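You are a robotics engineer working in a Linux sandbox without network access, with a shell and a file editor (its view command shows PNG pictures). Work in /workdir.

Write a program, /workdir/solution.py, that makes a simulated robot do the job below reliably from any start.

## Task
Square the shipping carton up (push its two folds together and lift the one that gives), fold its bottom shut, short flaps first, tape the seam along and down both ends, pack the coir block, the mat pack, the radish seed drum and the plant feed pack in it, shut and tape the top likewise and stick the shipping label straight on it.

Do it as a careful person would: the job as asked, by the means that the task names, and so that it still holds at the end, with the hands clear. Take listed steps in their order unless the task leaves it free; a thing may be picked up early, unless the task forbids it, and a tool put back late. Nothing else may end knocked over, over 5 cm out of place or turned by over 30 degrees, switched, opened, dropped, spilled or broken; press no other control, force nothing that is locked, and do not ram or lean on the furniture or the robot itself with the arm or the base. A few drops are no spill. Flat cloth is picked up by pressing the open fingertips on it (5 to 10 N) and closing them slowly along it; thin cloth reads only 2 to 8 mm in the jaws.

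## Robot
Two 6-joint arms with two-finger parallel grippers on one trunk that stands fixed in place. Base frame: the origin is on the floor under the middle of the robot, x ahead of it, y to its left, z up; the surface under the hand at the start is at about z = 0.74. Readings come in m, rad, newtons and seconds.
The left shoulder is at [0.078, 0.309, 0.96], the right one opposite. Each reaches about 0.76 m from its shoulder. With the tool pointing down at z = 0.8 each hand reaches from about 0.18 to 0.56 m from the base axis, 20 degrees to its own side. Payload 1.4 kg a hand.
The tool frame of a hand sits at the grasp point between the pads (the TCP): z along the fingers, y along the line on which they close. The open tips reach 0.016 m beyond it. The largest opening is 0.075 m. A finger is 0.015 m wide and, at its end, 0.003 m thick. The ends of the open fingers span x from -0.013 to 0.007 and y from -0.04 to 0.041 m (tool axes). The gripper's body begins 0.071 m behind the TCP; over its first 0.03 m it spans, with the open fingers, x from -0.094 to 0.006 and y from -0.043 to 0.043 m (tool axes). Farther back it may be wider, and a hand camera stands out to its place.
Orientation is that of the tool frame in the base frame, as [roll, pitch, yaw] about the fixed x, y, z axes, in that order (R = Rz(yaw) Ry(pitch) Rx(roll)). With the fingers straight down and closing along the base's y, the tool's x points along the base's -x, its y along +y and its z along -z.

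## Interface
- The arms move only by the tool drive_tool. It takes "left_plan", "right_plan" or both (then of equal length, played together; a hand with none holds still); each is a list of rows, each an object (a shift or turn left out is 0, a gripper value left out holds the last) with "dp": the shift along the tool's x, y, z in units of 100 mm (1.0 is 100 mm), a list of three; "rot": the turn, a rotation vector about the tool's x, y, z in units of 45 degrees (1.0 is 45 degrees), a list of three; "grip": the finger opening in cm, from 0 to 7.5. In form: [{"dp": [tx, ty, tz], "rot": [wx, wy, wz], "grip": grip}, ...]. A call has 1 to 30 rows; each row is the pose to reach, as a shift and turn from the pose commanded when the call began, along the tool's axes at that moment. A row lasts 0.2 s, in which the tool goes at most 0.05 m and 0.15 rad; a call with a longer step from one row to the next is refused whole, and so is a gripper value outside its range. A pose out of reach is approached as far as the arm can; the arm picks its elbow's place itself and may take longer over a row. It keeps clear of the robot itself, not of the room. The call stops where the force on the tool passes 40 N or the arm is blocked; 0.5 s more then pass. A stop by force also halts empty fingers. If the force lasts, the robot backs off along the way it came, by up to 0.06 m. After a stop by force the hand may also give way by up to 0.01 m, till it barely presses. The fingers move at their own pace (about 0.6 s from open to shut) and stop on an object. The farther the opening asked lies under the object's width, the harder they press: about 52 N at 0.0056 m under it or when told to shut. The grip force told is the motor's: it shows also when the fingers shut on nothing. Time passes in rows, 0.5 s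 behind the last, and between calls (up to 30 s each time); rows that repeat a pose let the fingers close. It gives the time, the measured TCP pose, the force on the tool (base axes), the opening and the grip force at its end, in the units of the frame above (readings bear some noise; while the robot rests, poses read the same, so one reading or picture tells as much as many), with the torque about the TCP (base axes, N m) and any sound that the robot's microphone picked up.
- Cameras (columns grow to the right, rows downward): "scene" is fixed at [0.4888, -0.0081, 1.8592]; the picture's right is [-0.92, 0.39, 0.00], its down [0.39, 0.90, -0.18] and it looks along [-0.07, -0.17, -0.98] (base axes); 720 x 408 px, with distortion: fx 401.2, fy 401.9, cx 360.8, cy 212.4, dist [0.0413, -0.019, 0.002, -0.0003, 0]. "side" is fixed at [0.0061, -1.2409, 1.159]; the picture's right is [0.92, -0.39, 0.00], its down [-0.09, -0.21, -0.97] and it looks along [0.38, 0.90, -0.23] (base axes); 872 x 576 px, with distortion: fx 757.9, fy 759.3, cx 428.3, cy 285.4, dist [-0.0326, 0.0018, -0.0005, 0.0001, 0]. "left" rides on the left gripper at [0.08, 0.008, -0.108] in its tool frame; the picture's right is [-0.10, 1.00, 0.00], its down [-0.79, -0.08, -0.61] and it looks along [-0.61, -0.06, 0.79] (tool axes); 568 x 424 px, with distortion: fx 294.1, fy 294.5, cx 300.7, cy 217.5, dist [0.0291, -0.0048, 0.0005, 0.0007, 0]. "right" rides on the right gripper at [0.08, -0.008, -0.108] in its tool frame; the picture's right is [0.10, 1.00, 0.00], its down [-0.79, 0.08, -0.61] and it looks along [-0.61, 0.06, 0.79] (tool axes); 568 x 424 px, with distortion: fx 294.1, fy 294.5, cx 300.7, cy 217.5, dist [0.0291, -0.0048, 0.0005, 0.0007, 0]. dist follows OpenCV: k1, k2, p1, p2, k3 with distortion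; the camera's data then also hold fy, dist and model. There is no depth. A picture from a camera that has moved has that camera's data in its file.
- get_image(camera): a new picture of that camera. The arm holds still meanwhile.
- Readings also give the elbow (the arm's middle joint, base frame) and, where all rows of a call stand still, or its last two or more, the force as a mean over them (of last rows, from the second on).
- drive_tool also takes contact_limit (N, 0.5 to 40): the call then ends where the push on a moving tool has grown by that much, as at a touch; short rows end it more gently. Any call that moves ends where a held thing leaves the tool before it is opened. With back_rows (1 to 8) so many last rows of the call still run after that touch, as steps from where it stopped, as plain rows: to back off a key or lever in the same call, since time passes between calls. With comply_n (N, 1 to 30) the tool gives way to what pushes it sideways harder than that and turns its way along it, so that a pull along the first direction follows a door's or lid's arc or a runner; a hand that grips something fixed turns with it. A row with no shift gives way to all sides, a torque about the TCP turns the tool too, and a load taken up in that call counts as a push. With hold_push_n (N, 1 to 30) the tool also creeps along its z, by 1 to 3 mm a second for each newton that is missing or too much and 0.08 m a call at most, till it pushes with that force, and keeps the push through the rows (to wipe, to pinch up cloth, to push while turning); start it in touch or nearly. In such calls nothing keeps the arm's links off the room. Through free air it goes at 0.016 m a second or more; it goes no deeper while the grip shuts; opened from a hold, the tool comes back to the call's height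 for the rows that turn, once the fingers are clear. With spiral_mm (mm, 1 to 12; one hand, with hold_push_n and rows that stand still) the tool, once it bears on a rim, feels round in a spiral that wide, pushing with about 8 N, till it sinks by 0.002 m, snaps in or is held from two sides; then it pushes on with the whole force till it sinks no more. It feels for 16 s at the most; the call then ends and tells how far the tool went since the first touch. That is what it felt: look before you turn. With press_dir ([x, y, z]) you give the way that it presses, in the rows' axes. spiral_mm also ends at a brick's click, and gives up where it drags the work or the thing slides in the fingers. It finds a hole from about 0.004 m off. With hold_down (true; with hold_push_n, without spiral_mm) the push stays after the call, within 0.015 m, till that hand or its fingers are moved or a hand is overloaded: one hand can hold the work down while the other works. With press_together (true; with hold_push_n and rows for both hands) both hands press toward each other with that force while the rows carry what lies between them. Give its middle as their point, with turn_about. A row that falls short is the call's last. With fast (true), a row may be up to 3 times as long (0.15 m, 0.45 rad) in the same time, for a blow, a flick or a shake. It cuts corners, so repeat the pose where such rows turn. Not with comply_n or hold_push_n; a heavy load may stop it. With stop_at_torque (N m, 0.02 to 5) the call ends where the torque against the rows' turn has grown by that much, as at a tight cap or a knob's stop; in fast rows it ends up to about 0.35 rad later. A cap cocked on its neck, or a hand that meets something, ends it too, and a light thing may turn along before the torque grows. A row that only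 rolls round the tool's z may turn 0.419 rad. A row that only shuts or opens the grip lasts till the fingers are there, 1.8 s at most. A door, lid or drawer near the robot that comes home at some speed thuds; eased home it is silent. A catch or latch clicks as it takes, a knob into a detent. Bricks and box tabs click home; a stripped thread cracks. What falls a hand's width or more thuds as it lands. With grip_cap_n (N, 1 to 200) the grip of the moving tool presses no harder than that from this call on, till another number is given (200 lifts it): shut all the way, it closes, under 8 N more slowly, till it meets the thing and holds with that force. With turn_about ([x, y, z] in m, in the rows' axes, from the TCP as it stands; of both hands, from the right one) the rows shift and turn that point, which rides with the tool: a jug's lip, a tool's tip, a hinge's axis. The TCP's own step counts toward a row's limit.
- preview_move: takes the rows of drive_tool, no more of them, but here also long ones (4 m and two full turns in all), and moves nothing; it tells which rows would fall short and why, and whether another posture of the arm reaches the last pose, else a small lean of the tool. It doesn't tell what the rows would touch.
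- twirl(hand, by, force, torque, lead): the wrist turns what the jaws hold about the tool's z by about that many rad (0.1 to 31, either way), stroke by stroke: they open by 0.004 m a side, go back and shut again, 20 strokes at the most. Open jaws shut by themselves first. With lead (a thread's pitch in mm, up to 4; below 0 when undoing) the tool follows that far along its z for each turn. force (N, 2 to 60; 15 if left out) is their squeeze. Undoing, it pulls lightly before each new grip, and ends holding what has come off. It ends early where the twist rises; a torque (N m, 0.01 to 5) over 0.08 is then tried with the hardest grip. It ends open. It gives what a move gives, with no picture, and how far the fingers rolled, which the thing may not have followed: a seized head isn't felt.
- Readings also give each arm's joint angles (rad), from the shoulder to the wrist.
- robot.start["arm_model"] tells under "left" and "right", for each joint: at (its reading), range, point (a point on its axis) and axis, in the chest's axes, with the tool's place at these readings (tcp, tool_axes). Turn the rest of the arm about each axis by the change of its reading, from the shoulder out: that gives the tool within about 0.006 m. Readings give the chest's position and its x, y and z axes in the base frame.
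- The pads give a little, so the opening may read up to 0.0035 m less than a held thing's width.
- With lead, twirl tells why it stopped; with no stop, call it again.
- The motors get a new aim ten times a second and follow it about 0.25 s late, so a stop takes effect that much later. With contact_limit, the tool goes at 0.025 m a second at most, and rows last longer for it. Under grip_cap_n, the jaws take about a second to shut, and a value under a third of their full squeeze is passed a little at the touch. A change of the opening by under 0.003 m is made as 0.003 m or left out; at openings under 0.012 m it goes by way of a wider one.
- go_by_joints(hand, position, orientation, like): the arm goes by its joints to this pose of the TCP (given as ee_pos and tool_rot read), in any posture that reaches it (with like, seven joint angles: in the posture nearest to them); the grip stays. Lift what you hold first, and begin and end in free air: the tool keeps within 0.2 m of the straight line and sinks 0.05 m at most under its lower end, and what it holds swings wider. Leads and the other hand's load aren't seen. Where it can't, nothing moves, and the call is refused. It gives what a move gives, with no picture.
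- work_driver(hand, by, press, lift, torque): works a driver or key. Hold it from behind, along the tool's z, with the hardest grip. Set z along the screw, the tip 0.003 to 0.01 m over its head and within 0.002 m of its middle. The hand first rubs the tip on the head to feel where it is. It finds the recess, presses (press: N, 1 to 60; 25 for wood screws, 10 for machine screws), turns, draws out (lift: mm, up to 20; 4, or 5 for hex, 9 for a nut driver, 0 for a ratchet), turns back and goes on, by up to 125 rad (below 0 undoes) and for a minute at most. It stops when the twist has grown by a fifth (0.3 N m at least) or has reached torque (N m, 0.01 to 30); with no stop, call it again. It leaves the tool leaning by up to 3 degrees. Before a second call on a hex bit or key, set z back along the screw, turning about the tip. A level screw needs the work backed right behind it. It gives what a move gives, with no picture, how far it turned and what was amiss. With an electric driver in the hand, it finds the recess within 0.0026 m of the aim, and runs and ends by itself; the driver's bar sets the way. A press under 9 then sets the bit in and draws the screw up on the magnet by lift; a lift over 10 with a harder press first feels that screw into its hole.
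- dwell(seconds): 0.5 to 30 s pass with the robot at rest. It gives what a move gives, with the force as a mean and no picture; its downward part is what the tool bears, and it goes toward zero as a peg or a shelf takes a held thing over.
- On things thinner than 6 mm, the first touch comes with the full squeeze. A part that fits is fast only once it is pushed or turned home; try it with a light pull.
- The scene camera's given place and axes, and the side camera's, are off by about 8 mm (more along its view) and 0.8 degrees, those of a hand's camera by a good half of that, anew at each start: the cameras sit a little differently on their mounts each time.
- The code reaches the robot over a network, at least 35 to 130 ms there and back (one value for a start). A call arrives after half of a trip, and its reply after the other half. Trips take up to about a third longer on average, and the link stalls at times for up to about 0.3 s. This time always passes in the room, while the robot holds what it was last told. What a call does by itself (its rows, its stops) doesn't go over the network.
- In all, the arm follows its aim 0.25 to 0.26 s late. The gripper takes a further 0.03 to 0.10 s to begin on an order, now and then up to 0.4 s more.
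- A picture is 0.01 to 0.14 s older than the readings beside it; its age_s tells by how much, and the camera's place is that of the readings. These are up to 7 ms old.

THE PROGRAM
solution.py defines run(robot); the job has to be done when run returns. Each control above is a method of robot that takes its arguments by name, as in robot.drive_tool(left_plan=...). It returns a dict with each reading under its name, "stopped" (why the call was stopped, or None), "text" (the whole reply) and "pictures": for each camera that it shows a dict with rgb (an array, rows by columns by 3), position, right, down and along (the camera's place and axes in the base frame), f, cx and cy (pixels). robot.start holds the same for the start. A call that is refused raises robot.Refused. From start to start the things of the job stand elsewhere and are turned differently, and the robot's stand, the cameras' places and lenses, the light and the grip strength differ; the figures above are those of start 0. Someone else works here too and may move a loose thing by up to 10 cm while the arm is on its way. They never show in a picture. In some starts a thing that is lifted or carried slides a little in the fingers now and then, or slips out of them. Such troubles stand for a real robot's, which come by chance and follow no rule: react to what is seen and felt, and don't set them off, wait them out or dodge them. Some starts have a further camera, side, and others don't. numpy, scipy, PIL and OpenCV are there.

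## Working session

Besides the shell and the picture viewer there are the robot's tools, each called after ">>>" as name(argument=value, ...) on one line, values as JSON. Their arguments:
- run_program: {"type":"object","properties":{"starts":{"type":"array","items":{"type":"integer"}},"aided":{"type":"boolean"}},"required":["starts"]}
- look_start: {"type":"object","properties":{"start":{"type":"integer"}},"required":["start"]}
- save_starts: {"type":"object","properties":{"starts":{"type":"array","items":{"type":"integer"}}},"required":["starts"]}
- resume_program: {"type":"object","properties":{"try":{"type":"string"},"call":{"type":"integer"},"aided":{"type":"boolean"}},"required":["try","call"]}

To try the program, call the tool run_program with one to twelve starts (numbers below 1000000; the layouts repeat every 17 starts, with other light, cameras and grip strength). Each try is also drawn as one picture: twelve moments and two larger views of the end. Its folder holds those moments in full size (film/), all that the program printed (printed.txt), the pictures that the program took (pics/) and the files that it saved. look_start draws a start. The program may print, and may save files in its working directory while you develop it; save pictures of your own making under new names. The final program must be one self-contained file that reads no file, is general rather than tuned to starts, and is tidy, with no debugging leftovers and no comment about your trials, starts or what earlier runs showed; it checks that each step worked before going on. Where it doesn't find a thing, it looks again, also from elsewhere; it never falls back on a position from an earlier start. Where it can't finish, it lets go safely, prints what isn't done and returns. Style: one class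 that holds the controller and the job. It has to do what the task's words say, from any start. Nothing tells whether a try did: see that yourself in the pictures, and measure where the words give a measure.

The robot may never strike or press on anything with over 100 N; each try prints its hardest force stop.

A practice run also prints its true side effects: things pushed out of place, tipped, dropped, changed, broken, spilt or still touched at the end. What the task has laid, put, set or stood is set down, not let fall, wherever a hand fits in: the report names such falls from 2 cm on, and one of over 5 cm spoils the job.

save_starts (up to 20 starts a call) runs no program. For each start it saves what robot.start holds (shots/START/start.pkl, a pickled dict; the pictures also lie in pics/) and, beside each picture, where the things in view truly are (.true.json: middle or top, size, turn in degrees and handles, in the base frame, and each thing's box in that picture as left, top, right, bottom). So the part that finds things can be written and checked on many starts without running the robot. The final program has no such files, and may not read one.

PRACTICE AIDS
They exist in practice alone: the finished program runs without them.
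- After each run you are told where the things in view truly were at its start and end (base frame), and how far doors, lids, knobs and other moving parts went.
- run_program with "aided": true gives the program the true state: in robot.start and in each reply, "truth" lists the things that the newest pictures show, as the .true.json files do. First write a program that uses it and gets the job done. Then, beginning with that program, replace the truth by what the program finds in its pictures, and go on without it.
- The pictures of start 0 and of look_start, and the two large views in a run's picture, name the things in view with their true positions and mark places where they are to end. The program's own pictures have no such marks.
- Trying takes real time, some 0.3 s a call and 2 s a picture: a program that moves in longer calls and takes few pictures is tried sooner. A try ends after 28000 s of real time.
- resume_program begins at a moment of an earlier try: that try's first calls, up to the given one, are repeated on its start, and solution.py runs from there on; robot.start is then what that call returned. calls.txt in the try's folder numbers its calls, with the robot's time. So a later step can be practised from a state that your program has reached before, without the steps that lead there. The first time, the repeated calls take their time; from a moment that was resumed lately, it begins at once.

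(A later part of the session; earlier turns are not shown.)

>>> run_program(starts=[86,103,120,91,108,125,83,51,53,54,55,56], aided=true)

```text
start 86: the program ran to its end; ended at 1732 s after 919 calls; force stops 0; side effects: none; picture: runs/099_start86/film.png
truly, at the start (base frame, m): shipping carton middle [0.48, 0.073, 0.736], turned -76.0 degrees; coir block middle [0.695, 0.125, 0.751], turned 68.0 degrees; shipping carton inside top [0.437, 0.062, 0.813], turned -76.0 degrees; mat pack middle [0.532, 0.293, 0.749], turned -153.0 degrees; radish seed drum middle [0.747, -0.077, 0.757], turned -159.0 degrees; plant feed pack middle [0.726, -0.174, 0.756], turned -60.0 degrees; shipping label middle [0.405, 0.374, 0.81], turned -76.0 degrees; label feeder middle [0.43, 0.38, 0.772], turned -76.0 degrees; shipping carton right bottom flap middle [0.441, -0.122, 0.739], turned to -0.0 degrees (shut 90.0, open 0.0); shipping carton back bottom flap middle [0.43, -0.094, 0.746], turned to 0.0 degrees (shut 90.0, open 0.0)
truly, at the end (base frame, m): shipping carton middle [0.388, -0.101, 0.787], turned 157.0 degrees; shipping label middle [0.416, -0.007, 0.84], turned -112.0 degrees; label feeder middle [0.43, 0.38, 0.772], turned -76.0 degrees
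truly, parts that move: shipping carton right bottom flap turns from 90 (shut) to 0 (open) degrees: -0 at the start, -0 to 142.9 on the way, 89.9 at the end; shipping carton back bottom flap turns from 90 (shut) to 0 (open) degrees: 0 at the start, -8.4 to 90.4 on the way, 90.1 at the end; shipping carton left top flap turns from 90 (shut) to 0 (open) degrees: 0 at the start, 0 to 140.8 on the way, 90.3 at the end; shipping carton left wall turns from 90 (shut) to 0 (open) degrees: 2 at the start, 2 to 135 on the way, 89 at the end; shipping carton back wall turns from 90 (shut) to 0 (open) degrees: 178 at the start, 45 to 178 on the way, 91 at the end; shipping carton right wall turns from 90 (shut) to 0 (open) degrees: 2 at the start, 2 to 135 on the way, 89 at the end; shipping carton back top flap turns from 90 (shut) to 0 (open) degrees: 0 at the start, -1.4 to 90.4 on the way, 90.3 at the end; shipping carton front bottom flap turns from 90 (shut) to 0 (open) degrees: 0 at the start, -2.1 to 90.5 on the way, 90 at the end
The carton is packed, taped and labelled.

start 103: the program ran to its end; ended at 1791 s after 944 calls; force stops 0; side effects: none; picture: runs/099_start103/film.png
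truly, at the start (base frame, m): shipping carton middle [0.48, 0.073, 0.749], turned -76.0 degrees; coir block middle [0.695, 0.125, 0.763], turned 68.0 degrees; shipping carton inside top [0.437, 0.062, 0.825], turned -76.0 degrees; mat pack middle [0.532, 0.293, 0.761], turned -153.0 degrees; radish seed drum middle [0.747, -0.077, 0.769], turned -159.0 degrees; plant feed pack middle [0.726, -0.174, 0.768], turned -60.0 degrees; shipping label middle [0.405, 0.374, 0.822], turned -76.0 degrees; shipping carton left bottom flap middle [0.39, 0.081, 0.755], turned to 0.0 degrees (shut 90.0, open 0.0); label feeder middle [0.43, 0.38, 0.784], turned -76.0 degrees; shipping carton front bottom flap middle [0.394, 0.051, 0.749], turned to 0.0 degrees (shut 90.0, open 0.0); shipping carton back bottom flap middle [0.43, -0.094, 0.758], turned to 0.0 degrees (shut 90.0, open 0.0); shipping carton left wall middle [0.473, 0.102, 0.755], turned to 2.0 degrees (shut 90.0, open 0.0); shipping carton right bottom flap middle [0.441, -0.122, 0.751], turned to -0.0 degrees (shut 90.0, open 0.0); shipping carton left top flap middle [0.555, 0.123, 0.755], turned to 0.0 degrees (shut 90.0, open 0.0); shipping carton back wall middle [0.516, -0.073, 0.758], turned to 178.0 degrees (shut 90.0, open 0.0); shipping carton front top flap middle [0.566, 0.094, 0.749], turned to 0.0 degrees (shut 90.0, open 0.0)
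truly, at the end (base frame, m): shipping carton middle [0.393, -0.105, 0.799], turned 156.0 degrees; shipping label middle [0.426, -0.004, 0.852], turned -112.0 degrees; label feeder middle [0.43, 0.38, 0.784], turned -76.0 degrees
truly, parts that move: shipping carton left bottom flap turns from 90 (shut) to 0 (open) degrees: 0 at the start, 0 to 144 on the way, 89.7 at the end; shipping carton front bottom flap turns from 90 (shut) to 0 (open) degrees: 0 at the start, -2 to 90.4 on the way, 90 at the end; shipping carton back bottom flap turns from 90 (shut) to 0 (open) degrees: 0 at the start, -9.6 to 90.3 on the way, 90 at the end; shipping carton left wall turns from 90 (shut) to 0 (open) degrees: 2 at the start, 2 to 135 on the way, 89 at the end; shipping carton right bottom flap turns from 90 (shut) to 0 (open) degrees: -0 at the start, -0 to 145.2 on the way, 89.7 at the end; shipping carton left top flap turns from 90 (shut) to 0 (open) degrees: 0 at the start, -0.2 to 140.9 on the way, 90 at the end; shipping carton back wall turns from 90 (shut) to 0 (open) degrees: 178 at the start, 45 to 178 on the way, 91 at the end; shipping carton front top flap turns from 90 (shut) to 0 (open) degrees: 0 at the start, -5 to 90.4 on the way, 90.3 at the end
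While moving the coir block aside: the coir block is not where it was.
While squaring the carton: the fingers have missed the fold.
The carton is packed, taped and labelled.

start 120: the program ran to its end; ended at 1699 s after 899 calls; force stops 0; side effects: none; picture: runs/099_start120/film.png
truly, at the start (base frame, m): shipping carton middle [0.48, 0.073, 0.747], turned -76.0 degrees; coir block middle [0.695, 0.125, 0.761], turned 68.0 degrees; shipping carton inside top [0.437, 0.062, 0.823], turned -76.0 degrees; mat pack middle [0.532, 0.293, 0.759], turned -153.0 degrees; radish seed drum middle [0.747, -0.077, 0.767], turned -159.0 degrees; plant feed pack middle [0.726, -0.174, 0.766], turned -60.0 degrees; shipping label middle [0.405, 0.374, 0.82], turned -76.0 degrees; shipping carton back bottom flap middle [0.43, -0.094, 0.756], turned to 0.0 degrees (shut 90.0, open 0.0); shipping carton front bottom flap middle [0.394, 0.051, 0.747], turned to 0.0 degrees (shut 90.0, open 0.0); shipping carton left bottom flap middle [0.39, 0.081, 0.753], turned to 0.0 degrees (shut 90.0, open 0.0); shipping carton right bottom flap middle [0.441, -0.122, 0.749], turned to -0.0 degrees (shut 90.0, open 0.0); shipping carton left wall middle [0.473, 0.102, 0.753], turned to 2.0 degrees (shut 90.0, open 0.0); shipping carton back wall middle [0.516, -0.073, 0.756], turned to 178.0 degrees (shut 90.0, open 0.0); shipping carton right wall middle [0.524, -0.102, 0.749], turned to 2.0 degrees (shut 90.0, open 0.0); label feeder middle [0.43, 0.38, 0.782], turned -76.0 degrees; shipping carton left top flap middle [0.555, 0.123, 0.753], turned to 0.0 degrees (shut 90.0, open 0.0)
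truly, at the end (base frame, m): shipping carton middle [0.386, -0.105, 0.797], turned 156.0 degrees; shipping label middle [0.418, -0.01, 0.85], turned -114.0 degrees; label feeder middle [0.43, 0.38, 0.782], turned -76.0 degrees
truly, parts that move: shipping carton back bottom flap turns from 90 (shut) to 0 (open) degrees: 0 at the start, -7.8 to 90.5 on the way, 90 at the end; shipping carton front bottom flap turns from 90 (shut) to 0 (open) degrees: 0 at the start, -2 to 90.5 on the way, 90 at the end; shipping carton left bottom flap turns from 90 (shut) to 0 (open) degrees: 0 at the start, 0 to 144.9 on the way, 89.7 at the end; shipping carton right bottom flap turns from 90 (shut) to 0 (open) degrees: -0 at the start, -0 to 144.1 on the way, 89.7 at the end; shipping carton left wall turns from 90 (shut) to 0 (open) degrees: 2 at the start, 2 to 135 on the way, 89.6 at the end; shipping carton back wall turns from 90 (shut) to 0 (open) degrees: 178 at the start, 45 to 178 on the way, 90.4 at the end; shipping carton right wall turns from 90 (shut) to 0 (open) degrees: 2 at the start, 2 to 135 on the way, 89.6 at the end; shipping carton left top flap turns from 90 (shut) to 0 (open) degrees: 0 at the start, 0 to 140.8 on the way, 90.1 at the end
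While moving the coir block aside: the coir block is not where it was.
The carton is packed, taped and labelled.

start 91: the program ran to its end; ended at 1753 s after 950 calls; force stops 0; side effects: none; picture: runs/099_start91/film.png
truly, at the start (base frame, m): shipping carton middle [0.49, -0.035, 0.75], turned -81.0 degrees; coir block middle [0.769, 0.169, 0.764], turned 71.0 degrees; shipping carton inside top [0.446, -0.042, 0.827], turned -81.0 degrees; mat pack middle [0.384, 0.179, 0.762], turned -22.0 degrees; radish seed drum middle [0.516, -0.323, 0.77], turned 66.0 degrees; plant feed pack middle [0.718, -0.171, 0.769], turned -65.0 degrees; shipping label middle [0.483, 0.238, 0.823], turned -81.0 degrees; shipping carton back bottom flap middle [0.425, -0.197, 0.759], turned to 0.0 degrees (shut 90.0, open 0.0); shipping carton front bottom flap middle [0.402, -0.049, 0.75], turned to 0.0 degrees (shut 90.0, open 0.0); shipping carton left bottom flap middle [0.402, -0.019, 0.757], turned to 0.0 degrees (shut 90.0, open 0.0); shipping carton right bottom flap middle [0.434, -0.226, 0.753], turned to -0.0 degrees (shut 90.0, open 0.0); shipping carton back wall middle [0.513, -0.184, 0.759], turned to 178.0 degrees (shut 90.0, open 0.0); shipping carton left wall middle [0.486, -0.006, 0.757], turned to 2.0 degrees (shut 90.0, open 0.0); shipping carton right wall middle [0.518, -0.214, 0.753], turned to 2.0 degrees (shut 90.0, open 0.0); shipping carton back top flap middle [0.601, -0.17, 0.759], turned to 0.0 degrees (shut 90.0, open 0.0); shipping carton front top flap middle [0.578, -0.022, 0.75], turned to 0.0 degrees (shut 90.0, open 0.0)
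truly, at the end (base frame, m): shipping carton middle [0.393, -0.104, 0.801], turned 156.0 degrees; shipping label middle [0.461, 0.211, 0.823], turned -81.0 degrees
truly, parts that move: shipping carton back bottom flap turns from 90 (shut) to 0 (open) degrees: 0 at the start, -9.5 to 90.3 on the way, 90 at the end; shipping carton front bottom flap turns from 90 (shut) to 0 (open) degrees: 0 at the start, -2.3 to 90.3 on the way, 90 at the end; shipping carton left bottom flap turns from 90 (shut) to 0 (open) degrees: 0 at the start, 0 to 144.1 on the way, 89.7 at the end; shipping carton right bottom flap turns from 90 (shut) to 0 (open) degrees: -0 at the start, -0 to 144.5 on the way, 89.7 at the end; shipping carton back wall turns from 90 (shut) to 0 (open) degrees: 178 at the start, 45 to 178 on the way, 90.6 at the end; shipping carton left wall turns from 90 (shut) to 0 (open) degrees: 2 at the start, 2 to 135 on the way, 89.4 at the end; shipping carton right wall turns from 90 (shut) to 0 (open) degrees: 2 at the start, 2 to 135 on the way, 89.4 at the end; shipping carton back top flap turns from 90 (shut) to 0 (open) degrees: 0 at the start, -1.4 to 90.4 on the way, 90.4 at the end
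While laying the tape gun ready: the gun is not where it was.
While taping the bottom: the gun is not where it was.
While taping the top: the gun is not where it was.
While sticking the label on: the feeder has moved.
The carton is packed, taped and labelled.

start 108: the program ran to its end; ended at 1429 s after 801 calls; force stops 0; side effects: none; picture: runs/099_start108/film.png
truly, at the start (base frame, m): shipping carton middle [0.375, 0.046, 0.745], turned -81.0 degrees; coir block middle [0.653, 0.251, 0.76], turned 71.0 degrees; shipping carton inside top [0.331, 0.04, 0.822], turned -81.0 degrees; mat pack middle [0.268, 0.26, 0.758], turned -22.0 degrees; radish seed drum middle [0.401, -0.241, 0.766], turned 66.0 degrees; plant feed pack middle [0.602, -0.089, 0.765], turned -65.0 degrees; shipping label middle [0.368, 0.32, 0.819], turned -81.0 degrees; shipping carton back bottom flap middle [0.31, -0.115, 0.755], turned to 0.0 degrees (shut 90.0, open 0.0); shipping carton right bottom flap middle [0.318, -0.145, 0.748], turned to -0.0 degrees (shut 90.0, open 0.0); shipping carton front bottom flap middle [0.287, 0.033, 0.745], turned to 0.0 degrees (shut 90.0, open 0.0); shipping carton left bottom flap middle [0.286, 0.063, 0.752], turned to 0.0 degrees (shut 90.0, open 0.0); shipping carton back wall middle [0.398, -0.102, 0.755], turned to 178.0 degrees (shut 90.0, open 0.0); label feeder middle [0.393, 0.324, 0.781], turned -81.0 degrees; shipping carton right wall middle [0.402, -0.132, 0.748], turned to 2.0 degrees (shut 90.0, open 0.0); shipping carton left wall middle [0.37, 0.076, 0.752], turned to 2.0 degrees (shut 90.0, open 0.0); shipping carton back top flap middle [0.486, -0.088, 0.755], turned to 0.0 degrees (shut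 90.0, open 0.0)
truly, at the end (base frame, m): shipping carton middle [0.392, -0.103, 0.796], turned 156.0 degrees; shipping label middle [0.426, -0.002, 0.849], turned -113.0 degrees; label feeder middle [0.393, 0.324, 0.781], turned -81.0 degrees
truly, parts that move: shipping carton back bottom flap turns from 90 (shut) to 0 (open) degrees: 0 at the start, -9.4 to 90.4 on the way, 90 at the end; shipping carton right bottom flap turns from 90 (shut) to 0 (open) degrees: -0 at the start, -0 to 145.8 on the way, 89.7 at the end; shipping carton front bottom flap turns from 90 (shut) to 0 (open) degrees: 0 at the start, -4.9 to 90.3 on the way, 90 at the end; shipping carton left bottom flap turns from 90 (shut) to 0 (open) degrees: 0 at the start, 0 to 146.4 on the way, 89.7 at the end; shipping carton back wall turns from 90 (shut) to 0 (open) degrees: 178 at the start, 45 to 178 on the way, 91.4 at the end; shipping carton right wall turns from 90 (shut) to 0 (open) degrees: 2 at the start, 2 to 135 on the way, 88.6 at the end; shipping carton left wall turns from 90 (shut) to 0 (open) degrees: 2 at the start, 2 to 135 on the way, 88.6 at the end; shipping carton back top flap turns from 90 (shut) to 0 (open) degrees: 0 at the start, -1.4 to 90.4 on the way, 90.3 at the end
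While sticking the label on: a move was cut short: left hand out of reach, approached as far as the arm can.
The carton is packed, taped and labelled.

start 125: the program ran to its end; ended at 1441 s after 818 calls; force stops 0; side effects: none; picture: runs/099_start125/film.png
truly, at the start (base frame, m): shipping carton middle [0.375, 0.046, 0.743], turned -81.0 degrees; coir block middle [0.653, 0.251, 0.757], turned 71.0 degrees; shipping carton inside top [0.331, 0.04, 0.82], turned -81.0 degrees; mat pack middle [0.268, 0.26, 0.755], turned -22.0 degrees; radish seed drum middle [0.401, -0.241, 0.763], turned 66.0 degrees; plant feed pack middle [0.602, -0.089, 0.762], turned -65.0 degrees; shipping label middle [0.368, 0.32, 0.817], turned -81.0 degrees; shipping carton back bottom flap middle [0.31, -0.115, 0.752], turned to 0.0 degrees (shut 90.0, open 0.0); label feeder middle [0.393, 0.324, 0.779], turned -81.0 degrees; shipping carton right bottom flap middle [0.318, -0.145, 0.746], turned to -0.0 degrees (shut 90.0, open 0.0); shipping carton back wall middle [0.398, -0.102, 0.752], turned to 178.0 degrees (shut 90.0, open 0.0); shipping carton right wall middle [0.402, -0.132, 0.746], turned to 2.0 degrees (shut 90.0, open 0.0); shipping carton front bottom flap middle [0.287, 0.033, 0.743], turned to 0.0 degrees (shut 90.0, open 0.0); shipping carton left wall middle [0.37, 0.076, 0.75], turned to 2.0 degrees (shut 90.0, open 0.0); shipping carton back top flap middle [0.486, -0.088, 0.752], turned to 0.0 degrees (shut 90.0, open 0.0); shipping carton left bottom flap middle [0.286, 0.063, 0.75], turned to 0.0 degrees (shut 90.0, open 0.0)
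truly, at the end (base frame, m): shipping carton middle [0.389, -0.101, 0.794], turned 158.0 degrees; shipping label middle [0.421, 0.0, 0.846], turned -112.0 degrees; label feeder middle [0.393, 0.324, 0.779], turned -81.0 degrees
truly, parts that move: shipping carton back bottom flap turns from 90 (shut) to 0 (open) degrees: 0 at the start, -9.4 to 90.3 on the way, 90.1 at the end; shipping carton right bottom flap turns from 90 (shut) to 0 (open) degrees: -0 at the start, -0 to 146 on the way, 89.8 at the end; shipping carton back wall turns from 90 (shut) to 0 (open) degrees: 178 at the start, 45 to 178 on the way, 91.5 at the end; shipping carton right wall turns from 90 (shut) to 0 (open) degrees: 2 at the start, 2 to 135 on the way, 88.5 at the end; shipping carton front bottom flap turns from 90 (shut) to 0 (open) degrees: 0 at the start, -4 to 90.4 on the way, 90 at the end; shipping carton left wall turns from 90 (shut) to 0 (open) degrees: 2 at the start, 2 to 135 on the way, 88.5 at the end; shipping carton back top flap turns from 90 (shut) to 0 (open) degrees: 0 at the start, -1.4 to 90.4 on the way, 90.3 at the end; shipping carton left bottom flap turns from 90 (shut) to 0 (open) degrees: 0 at the start, 0 to 147 on the way, 89.8 at the end
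While packing the coir block: the coir block has moved.
The carton is packed, taped and labelled.

start 83: the program ran to its end; ended at 1420 s after 828 calls; force stops 0; side effects: order on the floor; picture: runs/099_start83/film.png
truly, at the start (base frame, m): shipping carton middle [0.364, -0.29, 0.745], turned -116.0 degrees; coir block middle [0.635, -0.324, 0.759], turned 75.0 degrees; shipping carton inside top [0.324, -0.271, 0.822], turned -116.0 degrees; mat pack middle [0.576, -0.217, 0.757], turned -19.0 degrees; radish seed drum middle [0.518, -0.475, 0.765], turned -95.0 degrees; plant feed pack middle [0.48, -0.552, 0.764], turned 2.0 degrees; shipping label middle [0.566, 0.113, 0.818], turned -150.0 degrees; shipping carton back bottom flap middle [0.219, -0.386, 0.754], turned to 0.0 degrees (shut 90.0, open 0.0); shipping carton right bottom flap middle [0.209, -0.415, 0.748], turned to -0.0 degrees (shut 90.0, open 0.0); shipping carton back wall middle [0.299, -0.425, 0.754], turned to 178.0 degrees (shut 90.0, open 0.0); shipping carton front bottom flap middle [0.284, -0.251, 0.745], turned to 0.0 degrees (shut 90.0, open 0.0); shipping carton left bottom flap middle [0.301, -0.226, 0.751], turned to 0.0 degrees (shut 90.0, open 0.0); shipping carton left wall middle [0.378, -0.263, 0.751], turned to 2.0 degrees (shut 90.0, open 0.0); shipping carton back top flap middle [0.379, -0.464, 0.754], turned to 0.0 degrees (shut 90.0, open 0.0); shipping carton front top flap middle [0.444, -0.329, 0.745], turned to 0.0 degrees (shut 90.0, open 0.0); shipping carton left top flap middle [0.454, -0.3, 0.751], turned to 0.0 degrees (shut 90.0, open 0.0)
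truly, at the end (base frame, m): shipping carton middle [0.477, 0.375, 0.112], turned -81.0 degrees; coir block middle [0.635, -0.324, 0.759], turned 75.0 degrees; mat pack middle [0.439, -0.147, 0.757], turned -20.0 degrees; radish seed drum middle [0.2, -0.548, 0.765], turned 116.0 degrees; plant feed pack middle [0.48, -0.552, 0.764], turned 2.0 degrees; shipping label middle [0.566, 0.113, 0.818], turned -150.0 degrees; green tape gun middle [0.308, -0.684, 0.772], turned 30.0 degrees
truly, parts that move: shipping carton back bottom flap turns from 90 (shut) to 0 (open) degrees: 0 at the start, -57.9 to 16.5 on the way, -25.5 at the end; shipping carton right bottom flap turns from 90 (shut) to 0 (open) degrees: -0 at the start, -0 to 144.1 on the way, 87.1 at the end; shipping carton back wall turns from 90 (shut) to 0 (open) degrees: 178 at the start, 45 to 178 on the way, 90.7 at the end; shipping carton front bottom flap turns from 90 (shut) to 0 (open) degrees: 0 at the start, -3.4 to 90.3 on the way, 44 at the end; shipping carton left bottom flap turns from 90 (shut) to 0 (open) degrees: 0 at the start, 0 to 143.1 on the way, 87.1 at the end; shipping carton left wall turns from 90 (shut) to 0 (open) degrees: 2 at the start, 2 to 135 on the way, 89.3 at the end; shipping carton back top flap turns from 90 (shut) to 0 (open) degrees: 0 at the start, -13.4 to 5.5 on the way, -1.3 at the end; shipping carton front top flap turns from 90 (shut) to 0 (open) degrees: 0 at the start, 0 to 18.6 on the way, 5.9 at the end
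While folding the bottom's long flaps: a hand has lost its flap.
While standing the carton bottom up at -30 degrees: the carton has moved.
While standing the carton bottom up at -30 degrees: the carton has moved.
While standing the carton bottom up at -30 degrees: the carton has moved.
While standing the carton bottom up at -30 degrees: the carton has moved.
While folding the bottom's long flaps: a hand has lost its flap.
While folding the bottom's long flaps: a hand has lost its flap.
While folding the bottom's long flaps: a hand has lost its flap.
While standing the carton bottom up at -30 degrees: the carton has moved.
While looking at the carton: the carton is not to be made out.
While looking at the carton: the carton is not to be made out.
While standing the carton bottom up at -30 degrees: the flap is not in the fingers.
While folding the bottom's long flaps: a move was cut short: stopped in row 6 (left hand): the held thing left the tool; the commanded pose is now the measured one.
While folding the bottom's long flaps: a hand has lost its flap.
While looking at the carton: the carton is not to be made out.
While looking at the carton: the carton is not to be made out.
While looking at the carton: the carton is not to be made out.
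Stopped, because looking at the carton does not work. Not done: the bottom, packing the coir block, packing the mat pack, packing the radish seed drum, packing the plant feed pack, the top, the label.

start 51: the program ran to its end; ended at 1625 s after 920 calls; force stops 0; side effects: none; picture: runs/099_start51/film.png
truly, at the start (base frame, m): shipping carton middle [0.417, -0.068, 0.738], turned -89.0 degrees; coir block middle [0.435, 0.126, 0.752], turned -72.0 degrees; shipping carton inside top [0.373, -0.069, 0.815], turned -89.0 degrees; mat pack middle [0.63, 0.001, 0.75], turned -98.0 degrees; radish seed drum middle [0.63, -0.273, 0.758], turned -25.0 degrees; plant feed pack middle [0.45, -0.371, 0.757], turned -70.0 degrees; shipping label middle [0.535, 0.134, 0.811], turned -81.0 degrees; shipping carton back bottom flap middle [0.332, -0.22, 0.747], turned to 0.0 degrees (shut 90.0, open 0.0); shipping carton right bottom flap middle [0.337, -0.25, 0.741], turned to -0.0 degrees (shut 90.0, open 0.0); shipping carton back wall middle [0.421, -0.218, 0.747], turned to 178.0 degrees (shut 90.0, open 0.0); shipping carton right wall middle [0.422, -0.248, 0.741], turned to 2.0 degrees (shut 90.0, open 0.0); shipping carton front bottom flap middle [0.328, -0.07, 0.738], turned to 0.0 degrees (shut 90.0, open 0.0); shipping carton back top flap middle [0.51, -0.216, 0.747], turned to 0.0 degrees (shut 90.0, open 0.0); shipping carton left bottom flap middle [0.332, -0.04, 0.744], turned to 0.0 degrees (shut 90.0, open 0.0); shipping carton right top flap middle [0.507, -0.246, 0.741], turned to -0.0 degrees (shut 90.0, open 0.0); shipping carton left wall middle [0.416, -0.038, 0.744], turned to 2.0 degrees (shut 90.0, open 0.0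)
truly, at the end (base frame, m): shipping carton middle [0.457, -0.022, 0.789], turned -30.0 degrees; shipping label middle [0.426, -0.077, 0.841], turned -120.0 degrees
truly, parts that move: shipping carton back bottom flap turns from 90 (shut) to 0 (open) degrees: 0 at the start, -8.5 to 90.3 on the way, 90 at the end; shipping carton right bottom flap turns from 90 (shut) to 0 (open) degrees: -0 at the start, -0 to 143.5 on the way, 89.7 at the end; shipping carton back wall turns from 90 (shut) to 0 (open) degrees: 178 at the start, 45 to 178 on the way, 89.3 at the end; shipping carton right wall turns from 90 (shut) to 0 (open) degrees: 2 at the start, 2 to 135 on the way, 90.7 at the end; shipping carton front bottom flap turns from 90 (shut) to 0 (open) degrees: 0 at the start, -2.1 to 90.4 on the way, 90 at the end; shipping carton back top flap turns from 90 (shut) to 0 (open) degrees: 0 at the start, -4.9 to 90.4 on the way, 90.3 at the end; shipping carton left bottom flap turns from 90 (shut) to 0 (open) degrees: 0 at the start, 0 to 146.6 on the way, 89.8 at the end; shipping carton right top flap turns from 90 (shut) to 0 (open) degrees: -0 at the start, -1.5 to 140.9 on the way, 90 at the end
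While moving the mat pack aside: the mat pack is not where it was.
While taping the top: a move was cut short: stopped in row 10 (right hand): the held thing left the tool; the commanded pose is now the measured one.
While laying the tape gun ready: the gun is not where it was.
The carton is packed, taped and labelled.

start 53: the program ran to its end; ended at 1697 s after 852 calls; force stops 0; side effects: none; picture: runs/099_start53/film.png
truly, at the start (base frame, m): shipping carton middle [0.337, -0.026, 0.737], turned -2.0 degrees; coir block middle [0.609, 0.208, 0.752], turned 57.0 degrees; shipping carton inside top [0.336, -0.07, 0.814], turned -2.0 degrees; mat pack middle [0.283, 0.182, 0.75], turned -163.0 degrees; radish seed drum middle [0.487, -0.256, 0.758], turned 141.0 degrees; plant feed pack middle [0.28, -0.238, 0.757], turned -122.0 degrees; shipping label middle [0.407, 0.359, 0.811], turned -80.0 degrees; shipping carton left top flap middle [0.31, 0.06, 0.744], turned to 0.0 degrees (shut 90.0, open 0.0); shipping carton front bottom flap middle [0.334, -0.114, 0.737], turned to 0.0 degrees (shut 90.0, open 0.0); shipping carton left bottom flap middle [0.304, -0.109, 0.744], turned to 0.0 degrees (shut 90.0, open 0.0); shipping carton front top flap middle [0.34, 0.063, 0.737], turned to 0.0 degrees (shut 90.0, open 0.0); shipping carton back bottom flap middle [0.484, -0.12, 0.747], turned to 0.0 degrees (shut 90.0, open 0.0); shipping carton left wall middle [0.307, -0.025, 0.744], turned to 2.0 degrees (shut 90.0, open 0.0); shipping carton back wall middle [0.487, -0.031, 0.747], turned to 178.0 degrees (shut 90.0, open 0.0); shipping carton back top flap middle [0.49, 0.058, 0.747], turned to 0.0 degrees (shut 90.0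, open 0.0); shipping carton right top flap middle [0.52, 0.053, 0.74], turned to -0.0 degrees (shut 90.0, open 0.0)
truly, at the end (base frame, m): shipping carton middle [0.402, -0.102, 0.788], turned 158.0 degrees; shipping label middle [0.432, -0.009, 0.841], turned -112.0 degrees; green tape gun middle [0.432, -0.47, 0.765], turned -4.0 degrees; label feeder middle [0.432, 0.364, 0.773], turned -80.0 degrees
truly, parts that move: shipping carton left top flap turns from 90 (shut) to 0 (open) degrees: 0 at the start, -0.8 to 140.9 on the way, 90 at the end; shipping carton front bottom flap turns from 90 (shut) to 0 (open) degrees: 0 at the start, -2.4 to 90.4 on the way, 90 at the end; shipping carton left bottom flap turns from 90 (shut) to 0 (open) degrees: 0 at the start, 0 to 141.8 on the way, 89.7 at the end; shipping carton front top flap turns from 90 (shut) to 0 (open) degrees: 0 at the start, -5.7 to 90.4 on the way, 90.3 at the end; shipping carton back bottom flap turns from 90 (shut) to 0 (open) degrees: 0 at the start, -7.5 to 90.4 on the way, 90 at the end; shipping carton left wall turns from 90 (shut) to 0 (open) degrees: 2 at the start, 2 to 135 on the way, 89.7 at the end; shipping carton back wall turns from 90 (shut) to 0 (open) degrees: 178 at the start, 45 to 178 on the way, 90.3 at the end; shipping carton back top flap turns from 90 (shut) to 0 (open) degrees: 0 at the start, -1.4 to 90.4 on the way, 90.3 at the end
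The carton is packed, taped and labelled.

start 54: the program ran to its end; ended at 1473 s after 795 calls; force stops 0; side effects: none; picture: runs/099_start54/film.png
truly, at the start (base frame, m): shipping carton middle [0.337, -0.103, 0.739], turned -90.0 degrees; coir block middle [0.51, 0.085, 0.753], turned -102.0 degrees; shipping carton inside top [0.292, -0.103, 0.816], turned -90.0 degrees; mat pack middle [0.366, 0.161, 0.751], turned -179.0 degrees; radish seed drum middle [0.584, -0.252, 0.759], turned -169.0 degrees; plant feed pack middle [0.593, -0.146, 0.758], turned 173.0 degrees; shipping label middle [0.383, 0.327, 0.812], turned -101.0 degrees; shipping carton back wall middle [0.338, -0.253, 0.748], turned to 178.0 degrees (shut 90.0, open 0.0); shipping carton right wall middle [0.338, -0.283, 0.741], turned to 2.0 degrees (shut 90.0, open 0.0); shipping carton back bottom flap middle [0.249, -0.253, 0.748], turned to 0.0 degrees (shut 90.0, open 0.0); shipping carton back top flap middle [0.427, -0.252, 0.748], turned to 0.0 degrees (shut 90.0, open 0.0); shipping carton right bottom flap middle [0.253, -0.283, 0.741], turned to -0.0 degrees (shut 90.0, open 0.0); shipping carton right top flap middle [0.423, -0.282, 0.741], turned to -0.0 degrees (shut 90.0, open 0.0); shipping carton left wall middle [0.337, -0.073, 0.745], turned to 2.0 degrees (shut 90.0, open 0.0); shipping carton front bottom flap middle [0.248, -0.103, 0.739], turned to 0.0 degrees (shut 90.0, open 0.0); shipping carton front top flap middle [0.426, -0.102, 0.739], turned to 0.0 degrees (shut 90.0, open 0.0)
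truly, at the end (base frame, m): shipping carton middle [0.391, -0.103, 0.789], turned 156.0 degrees; shipping label middle [0.422, -0.013, 0.842], turned -114.0 degrees; label feeder middle [0.409, 0.322, 0.775], turned -101.0 degrees
truly, parts that move: shipping carton back wall turns from 90 (shut) to 0 (open) degrees: 178 at the start, 45 to 178 on the way, 90.1 at the end; shipping carton right wall turns from 90 (shut) to 0 (open) degrees: 2 at the start, 2 to 135 on the way, 89.9 at the end; shipping carton back bottom flap turns from 90 (shut) to 0 (open) degrees: 0 at the start, -9 to 90.6 on the way, 90.1 at the end; shipping carton back top flap turns from 90 (shut) to 0 (open) degrees: 0 at the start, -1.4 to 90.4 on the way, 90.3 at the end; shipping carton right bottom flap turns from 90 (shut) to 0 (open) degrees: -0 at the start, -0 to 144.1 on the way, 89.8 at the end; shipping carton right top flap turns from 90 (shut) to 0 (open) degrees: -0 at the start, -6.7 to 142.7 on the way, 90 at the end; shipping carton left wall turns from 90 (shut) to 0 (open) degrees: 2 at the start, 2 to 135 on the way, 89.9 at the end; shipping carton front bottom flap turns from 90 (shut) to 0 (open) degrees: 0 at the start, -2.1 to 90.6 on the way, 90 at the end
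While moving the coir block aside: the coir block has moved.
The carton is packed, taped and labelled.

start 55: the program ran to its end; ended at 1449 s after 808 calls; force stops 0; side effects: none; picture: runs/099_start55/film.png
truly, at the start (base frame, m): shipping carton middle [0.447, -0.131, 0.735], turned -108.0 degrees; coir block middle [0.65, 0.048, 0.749], turned 142.0 degrees; shipping carton inside top [0.404, -0.117, 0.812], turned -108.0 degrees; mat pack middle [0.449, 0.062, 0.747], turned 83.0 degrees; radish seed drum middle [0.666, -0.221, 0.755], turned -145.0 degrees; plant feed pack middle [0.347, -0.413, 0.754], turned 28.0 degrees; shipping label middle [0.567, 0.214, 0.809], turned -85.0 degrees; shipping carton back bottom flap middle [0.317, -0.247, 0.744], turned to 0.0 degrees (shut 90.0, open 0.0); shipping carton right bottom flap middle [0.312, -0.277, 0.738], turned to -0.0 degrees (shut 90.0, open 0.0); shipping carton back wall middle [0.402, -0.274, 0.744], turned to 178.0 degrees (shut 90.0, open 0.0); shipping carton right wall middle [0.392, -0.302, 0.738], turned to 2.0 degrees (shut 90.0, open 0.0); shipping carton front bottom flap middle [0.362, -0.104, 0.735], turned to 0.0 degrees (shut 90.0, open 0.0); shipping carton left bottom flap middle [0.375, -0.076, 0.742], turned to 0.0 degrees (shut 90.0, open 0.0); shipping carton back top flap middle [0.486, -0.3, 0.744], turned to 0.0 degrees (shut 90.0, open 0.0); shipping carton right top flap middle [0.473, -0.328, 0.738], turned to -0.0 degrees (shut 90.0, open 0.0); shipping carton left wall middle [0.456, -0.102, 0.742], turned to 2.0 degrees (shut 90.0, open 0.0)
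truly, at the end (base frame, m): shipping carton middle [0.393, -0.104, 0.786], turned 156.0 degrees; shipping label middle [0.427, -0.011, 0.838], turned -115.0 degrees; green tape gun middle [0.432, -0.621, 0.762], turned 7.0 degrees
truly, parts that move: shipping carton back bottom flap turns from 90 (shut) to 0 (open) degrees: 0 at the start, -8.7 to 90.4 on the way, 90 at the end; shipping carton right bottom flap turns from 90 (shut) to 0 (open) degrees: -0 at the start, -0 to 147.3 on the way, 89.7 at the end; shipping carton back wall turns from 90 (shut) to 0 (open) degrees: 178 at the start, 45 to 178 on the way, 91.4 at the end; shipping carton right wall turns from 90 (shut) to 0 (open) degrees: 2 at the start, 2 to 135 on the way, 88.6 at the end; shipping carton front bottom flap turns from 90 (shut) to 0 (open) degrees: 0 at the start, -2.9 to 90.4 on the way, 90 at the end; shipping carton left bottom flap turns from 90 (shut) to 0 (open) degrees: 0 at the start, 0 to 144.3 on the way, 89.7 at the end; shipping carton back top flap turns from 90 (shut) to 0 (open) degrees: 0 at the start, -1.4 to 90.4 on the way, 90.3 at the end; shipping carton right top flap turns from 90 (shut) to 0 (open) degrees: -0 at the start, -0 to 143.8 on the way, 90 at the end
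While moving the mat pack aside: the mat pack is not where it was.
The carton is packed, taped and labelled.

start 56: the program ran to its end; ended at 1403 s after 772 calls; force stops 0; side effects: none; picture: runs/099_start56/film.png
truly, at the start (base frame, m): shipping carton middle [0.406, 0.003, 0.746], turned -92.0 degrees; coir block middle [0.597, 0.152, 0.761], turned 82.0 degrees; shipping carton inside top [0.361, 0.005, 0.823], turned -92.0 degrees; mat pack middle [0.628, 0.032, 0.759], turned -19.0 degrees; radish seed drum middle [0.606, -0.323, 0.767], turned 131.0 degrees; plant feed pack middle [0.614, -0.239, 0.766], turned -28.0 degrees; shipping label middle [0.417, 0.313, 0.82], turned -92.0 degrees; shipping carton left bottom flap middle [0.322, 0.037, 0.753], turned to 0.0 degrees (shut 90.0, open 0.0); shipping carton left wall middle [0.407, 0.033, 0.753], turned to 2.0 degrees (shut 90.0, open 0.0); shipping carton front bottom flap middle [0.317, 0.007, 0.746], turned to 0.0 degrees (shut 90.0, open 0.0); green tape gun middle [0.447, -0.461, 0.774], turned 2.0 degrees; shipping carton left top flap middle [0.492, 0.03, 0.753], turned to 0.0 degrees (shut 90.0, open 0.0); label feeder middle [0.443, 0.312, 0.782], turned -92.0 degrees; shipping carton front top flap middle [0.494, 0.0, 0.746], turned to 0.0 degrees (shut 90.0, open 0.0); shipping carton back bottom flap middle [0.311, -0.143, 0.756], turned to 0.0 degrees (shut 90.0, open 0.0); shipping carton back wall middle [0.4, -0.147, 0.756], turned to 178.0 degrees (shut 90.0, open 0.0)
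truly, at the end (base frame, m): shipping carton middle [0.386, -0.109, 0.797], turned 155.0 degrees; shipping label middle [0.422, -0.012, 0.85], turned -115.0 degrees; label feeder middle [0.443, 0.312, 0.782], turned -92.0 degrees
truly, parts that move: shipping carton left bottom flap turns from 90 (shut) to 0 (open) degrees: 0 at the start, 0 to 145.6 on the way, 89.8 at the end; shipping carton left wall turns from 90 (shut) to 0 (open) degrees: 2 at the start, 2 to 135 on the way, 89.6 at the end; shipping carton front bottom flap turns from 90 (shut) to 0 (open) degrees: 0 at the start, -2.1 to 90.5 on the way, 90 at the end; shipping carton left top flap turns from 90 (shut) to 0 (open) degrees: 0 at the start, -1.7 to 140.8 on the way, 91.2 at the end; shipping carton front top flap turns from 90 (shut) to 0 (open) degrees: 0 at the start, -6.5 to 90.6 on the way, 90.4 at the end; shipping carton back bottom flap turns from 90 (shut) to 0 (open) degrees: 0 at the start, -8.1 to 90.4 on the way, 90 at the end; shipping carton back wall turns from 90 (shut) to 0 (open) degrees: 178 at the start, 45 to 178 on the way, 90.4 at the end; shipping carton right bottom flap turns from 90 (shut) to 0 (open) degrees: -0 at the start, -0 to 142.2 on the way, 89.7 at the end
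While packing the coir block: the coir block is not in the fingers.
The carton is packed, taped and labelled.
```

```bash
cd /workdir; cat src/78_label.py; ./Q 099_start91 'sticking the label' | tail -8
```

```text
    # ------------------------------------------------------------ the label

    @staticmethod
    def peel_poses(middle, R, bend, azimuth, flip):
        """Tool poses that pinch the end of a flat label, bent up by bend, and peel it off."""
        bend, azimuth, flip = (np.reshape(a, (-1, 1)) for a in (bend, azimuth, flip))
        chord = (bend + 10 * cos(bend)) * vec(0.03, 0.19, 0.4, 0.7, 1, 1)
        span = LABEL[0] - vec(0.013, 0.015, 0.015, 0.014, 0.013, 0.013)
        tip = np.stack([LABEL[0] / 2 - span * cos(chord), -np.clip(azimuth / 1600, -0.025, 0.025) + 0 * chord,
                        span * sin(chord) + vec(0, 0, 0, 0, 0, 0.04)], -1)
        tool = R @ rot(Y, bend + 0 * chord) @ rot(Z, azimuth) @ np.column_stack([Y, Z, X]) @ rot(Z, flip)
        return middle + tip @ R.T - tool @ TIP, tool

    def label_plans(self, place):
        """Grasps that serve both at the feeder and on the carton. The fingers come from above or along their own line."""
        feeder, (bend, back) = self.things["feeder"], grid(range(20, 66, 5), (0.015, 0))
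        for hand, azimuth, flip in product(SIDE, range(-70, 71, 10), (0, 180)):
            cost = ((bend - 35) / 25) ** 2 + (azimuth / 60) ** 2 - back / 0.03
            p, R = self.peel_poses(feeder.p + feeder.R @ vec(-0.026, 0, FEEDER[2]), feeder.R, bend, azimuth, flip)
            above = p[:, 0] + np.where(back[:, None], 0.035 * Z - back[:, None] * feeder.R[:, 0], -0.04 * R[:, 0, :, 2])
            with suppress(Trouble):
                take = self.rate(hand, np.hstack([above[:, None], p]), np.hstack([R[:, :1], R]), 0.055, cost, ("feeder",), ("arm",))[0]
                put = self.rate(hand, *self.peel_poses(place, self.lid().R, bend, azimuth, flip), 0.02, cost, ("carton",), ("arm",))[0]
                yield Record(cost=take.cost + put.cost, gap=take.gap, hand=hand, place=place, take=take.ways, put=put.ways,
                             opening=min(0.04 / sin(bend[take.index]), 0.065) if back[take.index] else 0.025 + 0.026 * sin(bend[take.index]))

    def press_pose(self, hand, points):
        """Poses of two fingertips that press on points of the lid."""
        way, tilt, flip = (a[:, None] for a in grid(range(-120, 121, 15), range(0, 61, 10), (0, 180)))
        R = self.lid().R @ leaning(way, tilt + np.zeros(len(points)), way + flip)
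        return self.rate(hand, points + 0.003 * Z - R @ TIP, R, 0.036, (sin(way) ** 2 + (tilt / 40) ** 2)[:, 0], ("carton",))[0].ways

    def nudge_feeder(self):
        """Pushes the feeder a little outward, by the straight edges of the open fingers, to make room for the hand."""
        self.hunt("feeder")
        feeder = self.things["feeder"]
        hand, out = self.nearer_hand(feeder.p), feeder.R[:, 1] * np.sign(feeder.R[:, 1] @ feeder.p)
        above, beside, touch = (by_tip(feeder.p - away * out + height * Z, leaning(heading(out), 10, heading(-out)), 0.075)
                                for away, height in ((0.087, 0.1), (0.082, 0.025), (0.067, 0.025)))
        self.travel(**{hand: above})
        self.move(0.05, **{hand: [beside, touch]})
        self.nudged, self.missed = True, "feeder"
        for force in np.arange(0, 26, 1.3):
            self.move(0.03, **{hand: touch._replace(p=touch.p + 0.03 * out, push=force * out)})
            if (self.pose(hand).p - touch.p) @ out > 0.033:
                break
        self.move(0.05, **{hand: [touch, above]})

    def stick_label(self):
        plans = sorted(self.label_plans(self.lid().at(0, 0.02, CARD / 2)), key=lambda plan: plan.cost)
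        if not self.nudged and not any(plan.gap > 0.003 for plan in plans):
            return self.nudge_feeder()
        best = cheapest(lambda plan: self.rehearse(Packer.lay_label, plan, plan.cost), plans[self.tries["sticking the label on"] // 3:][:8])
        log('   label', best.choice.hand, best.choice.cost, best.cost, best.room, best.gap, best.apart, best.choice.opening, best.why)
        self.lay_label(best.choice)

    def lay_label(self, plan):
        """One hand peels the label off and rolls it onto the carton; the other holds it there and presses it on."""
        lid, feeder, place = self.lid(), self.things["feeder"], plan.place
        hand, other, (above, first, second, *peel) = plan.hand, OTHER[plan.hand], plan.take
        self.stow(other)
        self.travel(**{hand: above._replace(grip=plan.opening)})
        self.confirm("feeder", hand)
        self.move(0.04, **{hand: first})
        self.settle(hand)
        self.set_grip(hand, 0.68 * plan.opening)
        self.move(0.04, **{hand: second._replace(grip=0.012)})
        self.set_grip(hand, 0)
        self.move(0.04, **{hand: peel})
        loose = feeder.p + feeder.R @ vec(0.02, 0, FEEDER[2] + 0.06)
        self.arms[hand].held = np.r_[(loose - peel[-1].p) @ peel[-1].R, 0.045][None]
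        self.travel(**{hand: plan.put[-1]})
        self.settle(hand)
        self.move(0.03, **{hand: plan.put[-2:0:-1]})
        self.arms[hand].held = np.zeros((0, 4))
        above, way = self.press_pose(other, place + 0.03 * lid.R[:, 0] + vec(0.03, 0)[:, None] * Z)
        self.travel(**{other: above._replace(grip=0.036)})
        self.move(0.05, **{other: [way, way._replace(push=-10 * Z)]})
        self.set_grip(hand, 0.015)
        self.shift(hand, -0.04 * lid.R[:, 0], 0.03)
        self.stow(hand)
        self.lift_off(other, 0.015)
        dabs = self.press_pose(other, place + np.linspace(0.05, -0.05, 9)[:, None] * lid.R[:, 0])
        self.travel(**{other: dabs[0]._replace(p=dabs[0].p + 0.015 * Z)})
        self.move(0.07, **{other: [Way(way.p + up * Z, way.R, None, -force * Z) for way in dabs
                                   for up, force in ((0.01, 0), (0, 0), (0, 9), (0, 0), (0.01, 0))]})
        self.lift_off(other)

    def find_label(self, views):
        """The label, if it lies on the lid."""
        lid = self.lid()
        found = search(views, [("white", rim(*LABEL - 0.006, 0)), ("-white", rim(*LABEL + 0.01, 0))], lid.p[2] + CARD / 2,
                       lambda p: norm(p - lid.p) < 0.08)
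        log('   check label', found.score, found.score and ((found.p - lid.p) @ lid.R).round(3), found.score and wrap(heading(found.R[:, 0]) - lid.yaw, 180))
        return found if found.score > 0.68 else None
942 L 345,109,964 e-1,2,-4 r1 F-7,2,-2 g0
   carton .81/449 at 420,-33,803 y156 w89 90,90,90,90 90,90,90,90 err -4,0,2 max 5
   check label .7040293 [.052,.013,.002] .192
== 948 sticking the label on
949 L 121,578,1035 e1,-1,4 r1 F2,4,4 g0
950 R 146,-553,1012 e-1,3,1 r0 F2,-4,4 g0
DONE
real 2717 cpu 306 clock 1752.5
```

```bash
cd /workdir; grep -h "check label" runs/08[78]*/log.txt runs/09*/log.txt | awk '{printf "%.2f ", $3}' | tr ' ' '\n' | sort | uniq -c | awk '{printf "%s×%s ", $2,$1}'; echo; grep -H "check label" runs/09[4-9]*/log.txt | awk '$4<0.9' | cut -c6-100; grep -h "check label" runs/09[4-9]*/log.txt | awk '$3>0.85{printf "%s%s %.0f; ", $4,$5,$7}' | sed 's/0\.0*//g; s/\[//g'; ls runs/099_start91/pics | tail -8 | tr '\n' ' '
```

```text
0.00×26 0.38×1 0.39×2 0.40×1 0.41×1 0.70×1 0.82×1 0.84×1 0.85×1 0.86×1 0.87×2 0.88×2 0.89×5 0.90×7 0.91×13 0.92×7 0.93×4 0.94×3 0.95×1 0.96×2 
094_start21/log.txt:   check label 0.87372583 [-0.013, 0.024, 0.002] -0.588
094_start27/log.txt:   check label 0 0 0
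094_start27/log.txt:   check label 0.87761027 [-0.017, 0.014, 0.002] 0.343
094_start31/log.txt:   check label 0.8965826 [-0.013, 0.018, 0.002] -1.708
094_start42/log.txt:   check label 0.81876993 [-0.009, 0.021, 0.002] -0.241
097_start35/log.txt:   check label 0.8869482 [-0.008, 0.019, 0.002] 0.586
097_start36/log.txt:   check label 0.89885783 [-0.012, 0.019, 0.002] -0.563
097_start38/log.txt:   check label 0.8517258 [-0.013, 0.023, 0.002] -0.452
097_start50/log.txt:   check label 0.83806634 [-0.022, 0.019, 0.002] -0.008
098_start44/log.txt:   check label 0 0 0
098_start44/log.txt:   check label 0.8967266 [-0.023, 0.015, 0.002] 1.579
098_start57/log.txt:   check label 0.8996557 [-0.016, 0.009, 0.002] 0.15
098_start83/log.txt:   check label 0.89885825 [-0.015, 0.019, 0.002] 0.94
099_start103/log.txt:   check label 0.8581032 [-0.014, 0.029, 0.002] 0.541
099_start125/log.txt:   check label 0.8831044 [-0.013, 0.028, 0.002] 0.259
099_start91/log.txt:   check label 0.7040293 [0.052, 0.013, 0.002] 0.192
-13,24, -1; -17,14, 0; -14,18, -0; -13,18, -2; -14,24, 1; -13,19, 0; -7,23, 1; -11,23, -0; -6,23, -0; -13,18, -0; -6,13, -0; -8,19, 1; -12,19, -1; -16,2, -0; -13,23, -0; -12,2, 0; -12,23, 1; -9,18, 1; -17,22, -1; -12,22, 1; -23,15, 2; -16,9, 0; -11,23, 1; -16,19, -0; -15,19, 1; -14,29, 1; -11,29, 2; -11,22, -0; -13,28, 0; -1,12, 0; -12,21, 1; -15,17, 1; -1,21, -0; -13,24, -0; -15,21, 0; 980_left.json 980_left.png 982_right.json 982_right.png 983_scene.json 983_scene.png 984_side.json 984_side.png 
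```

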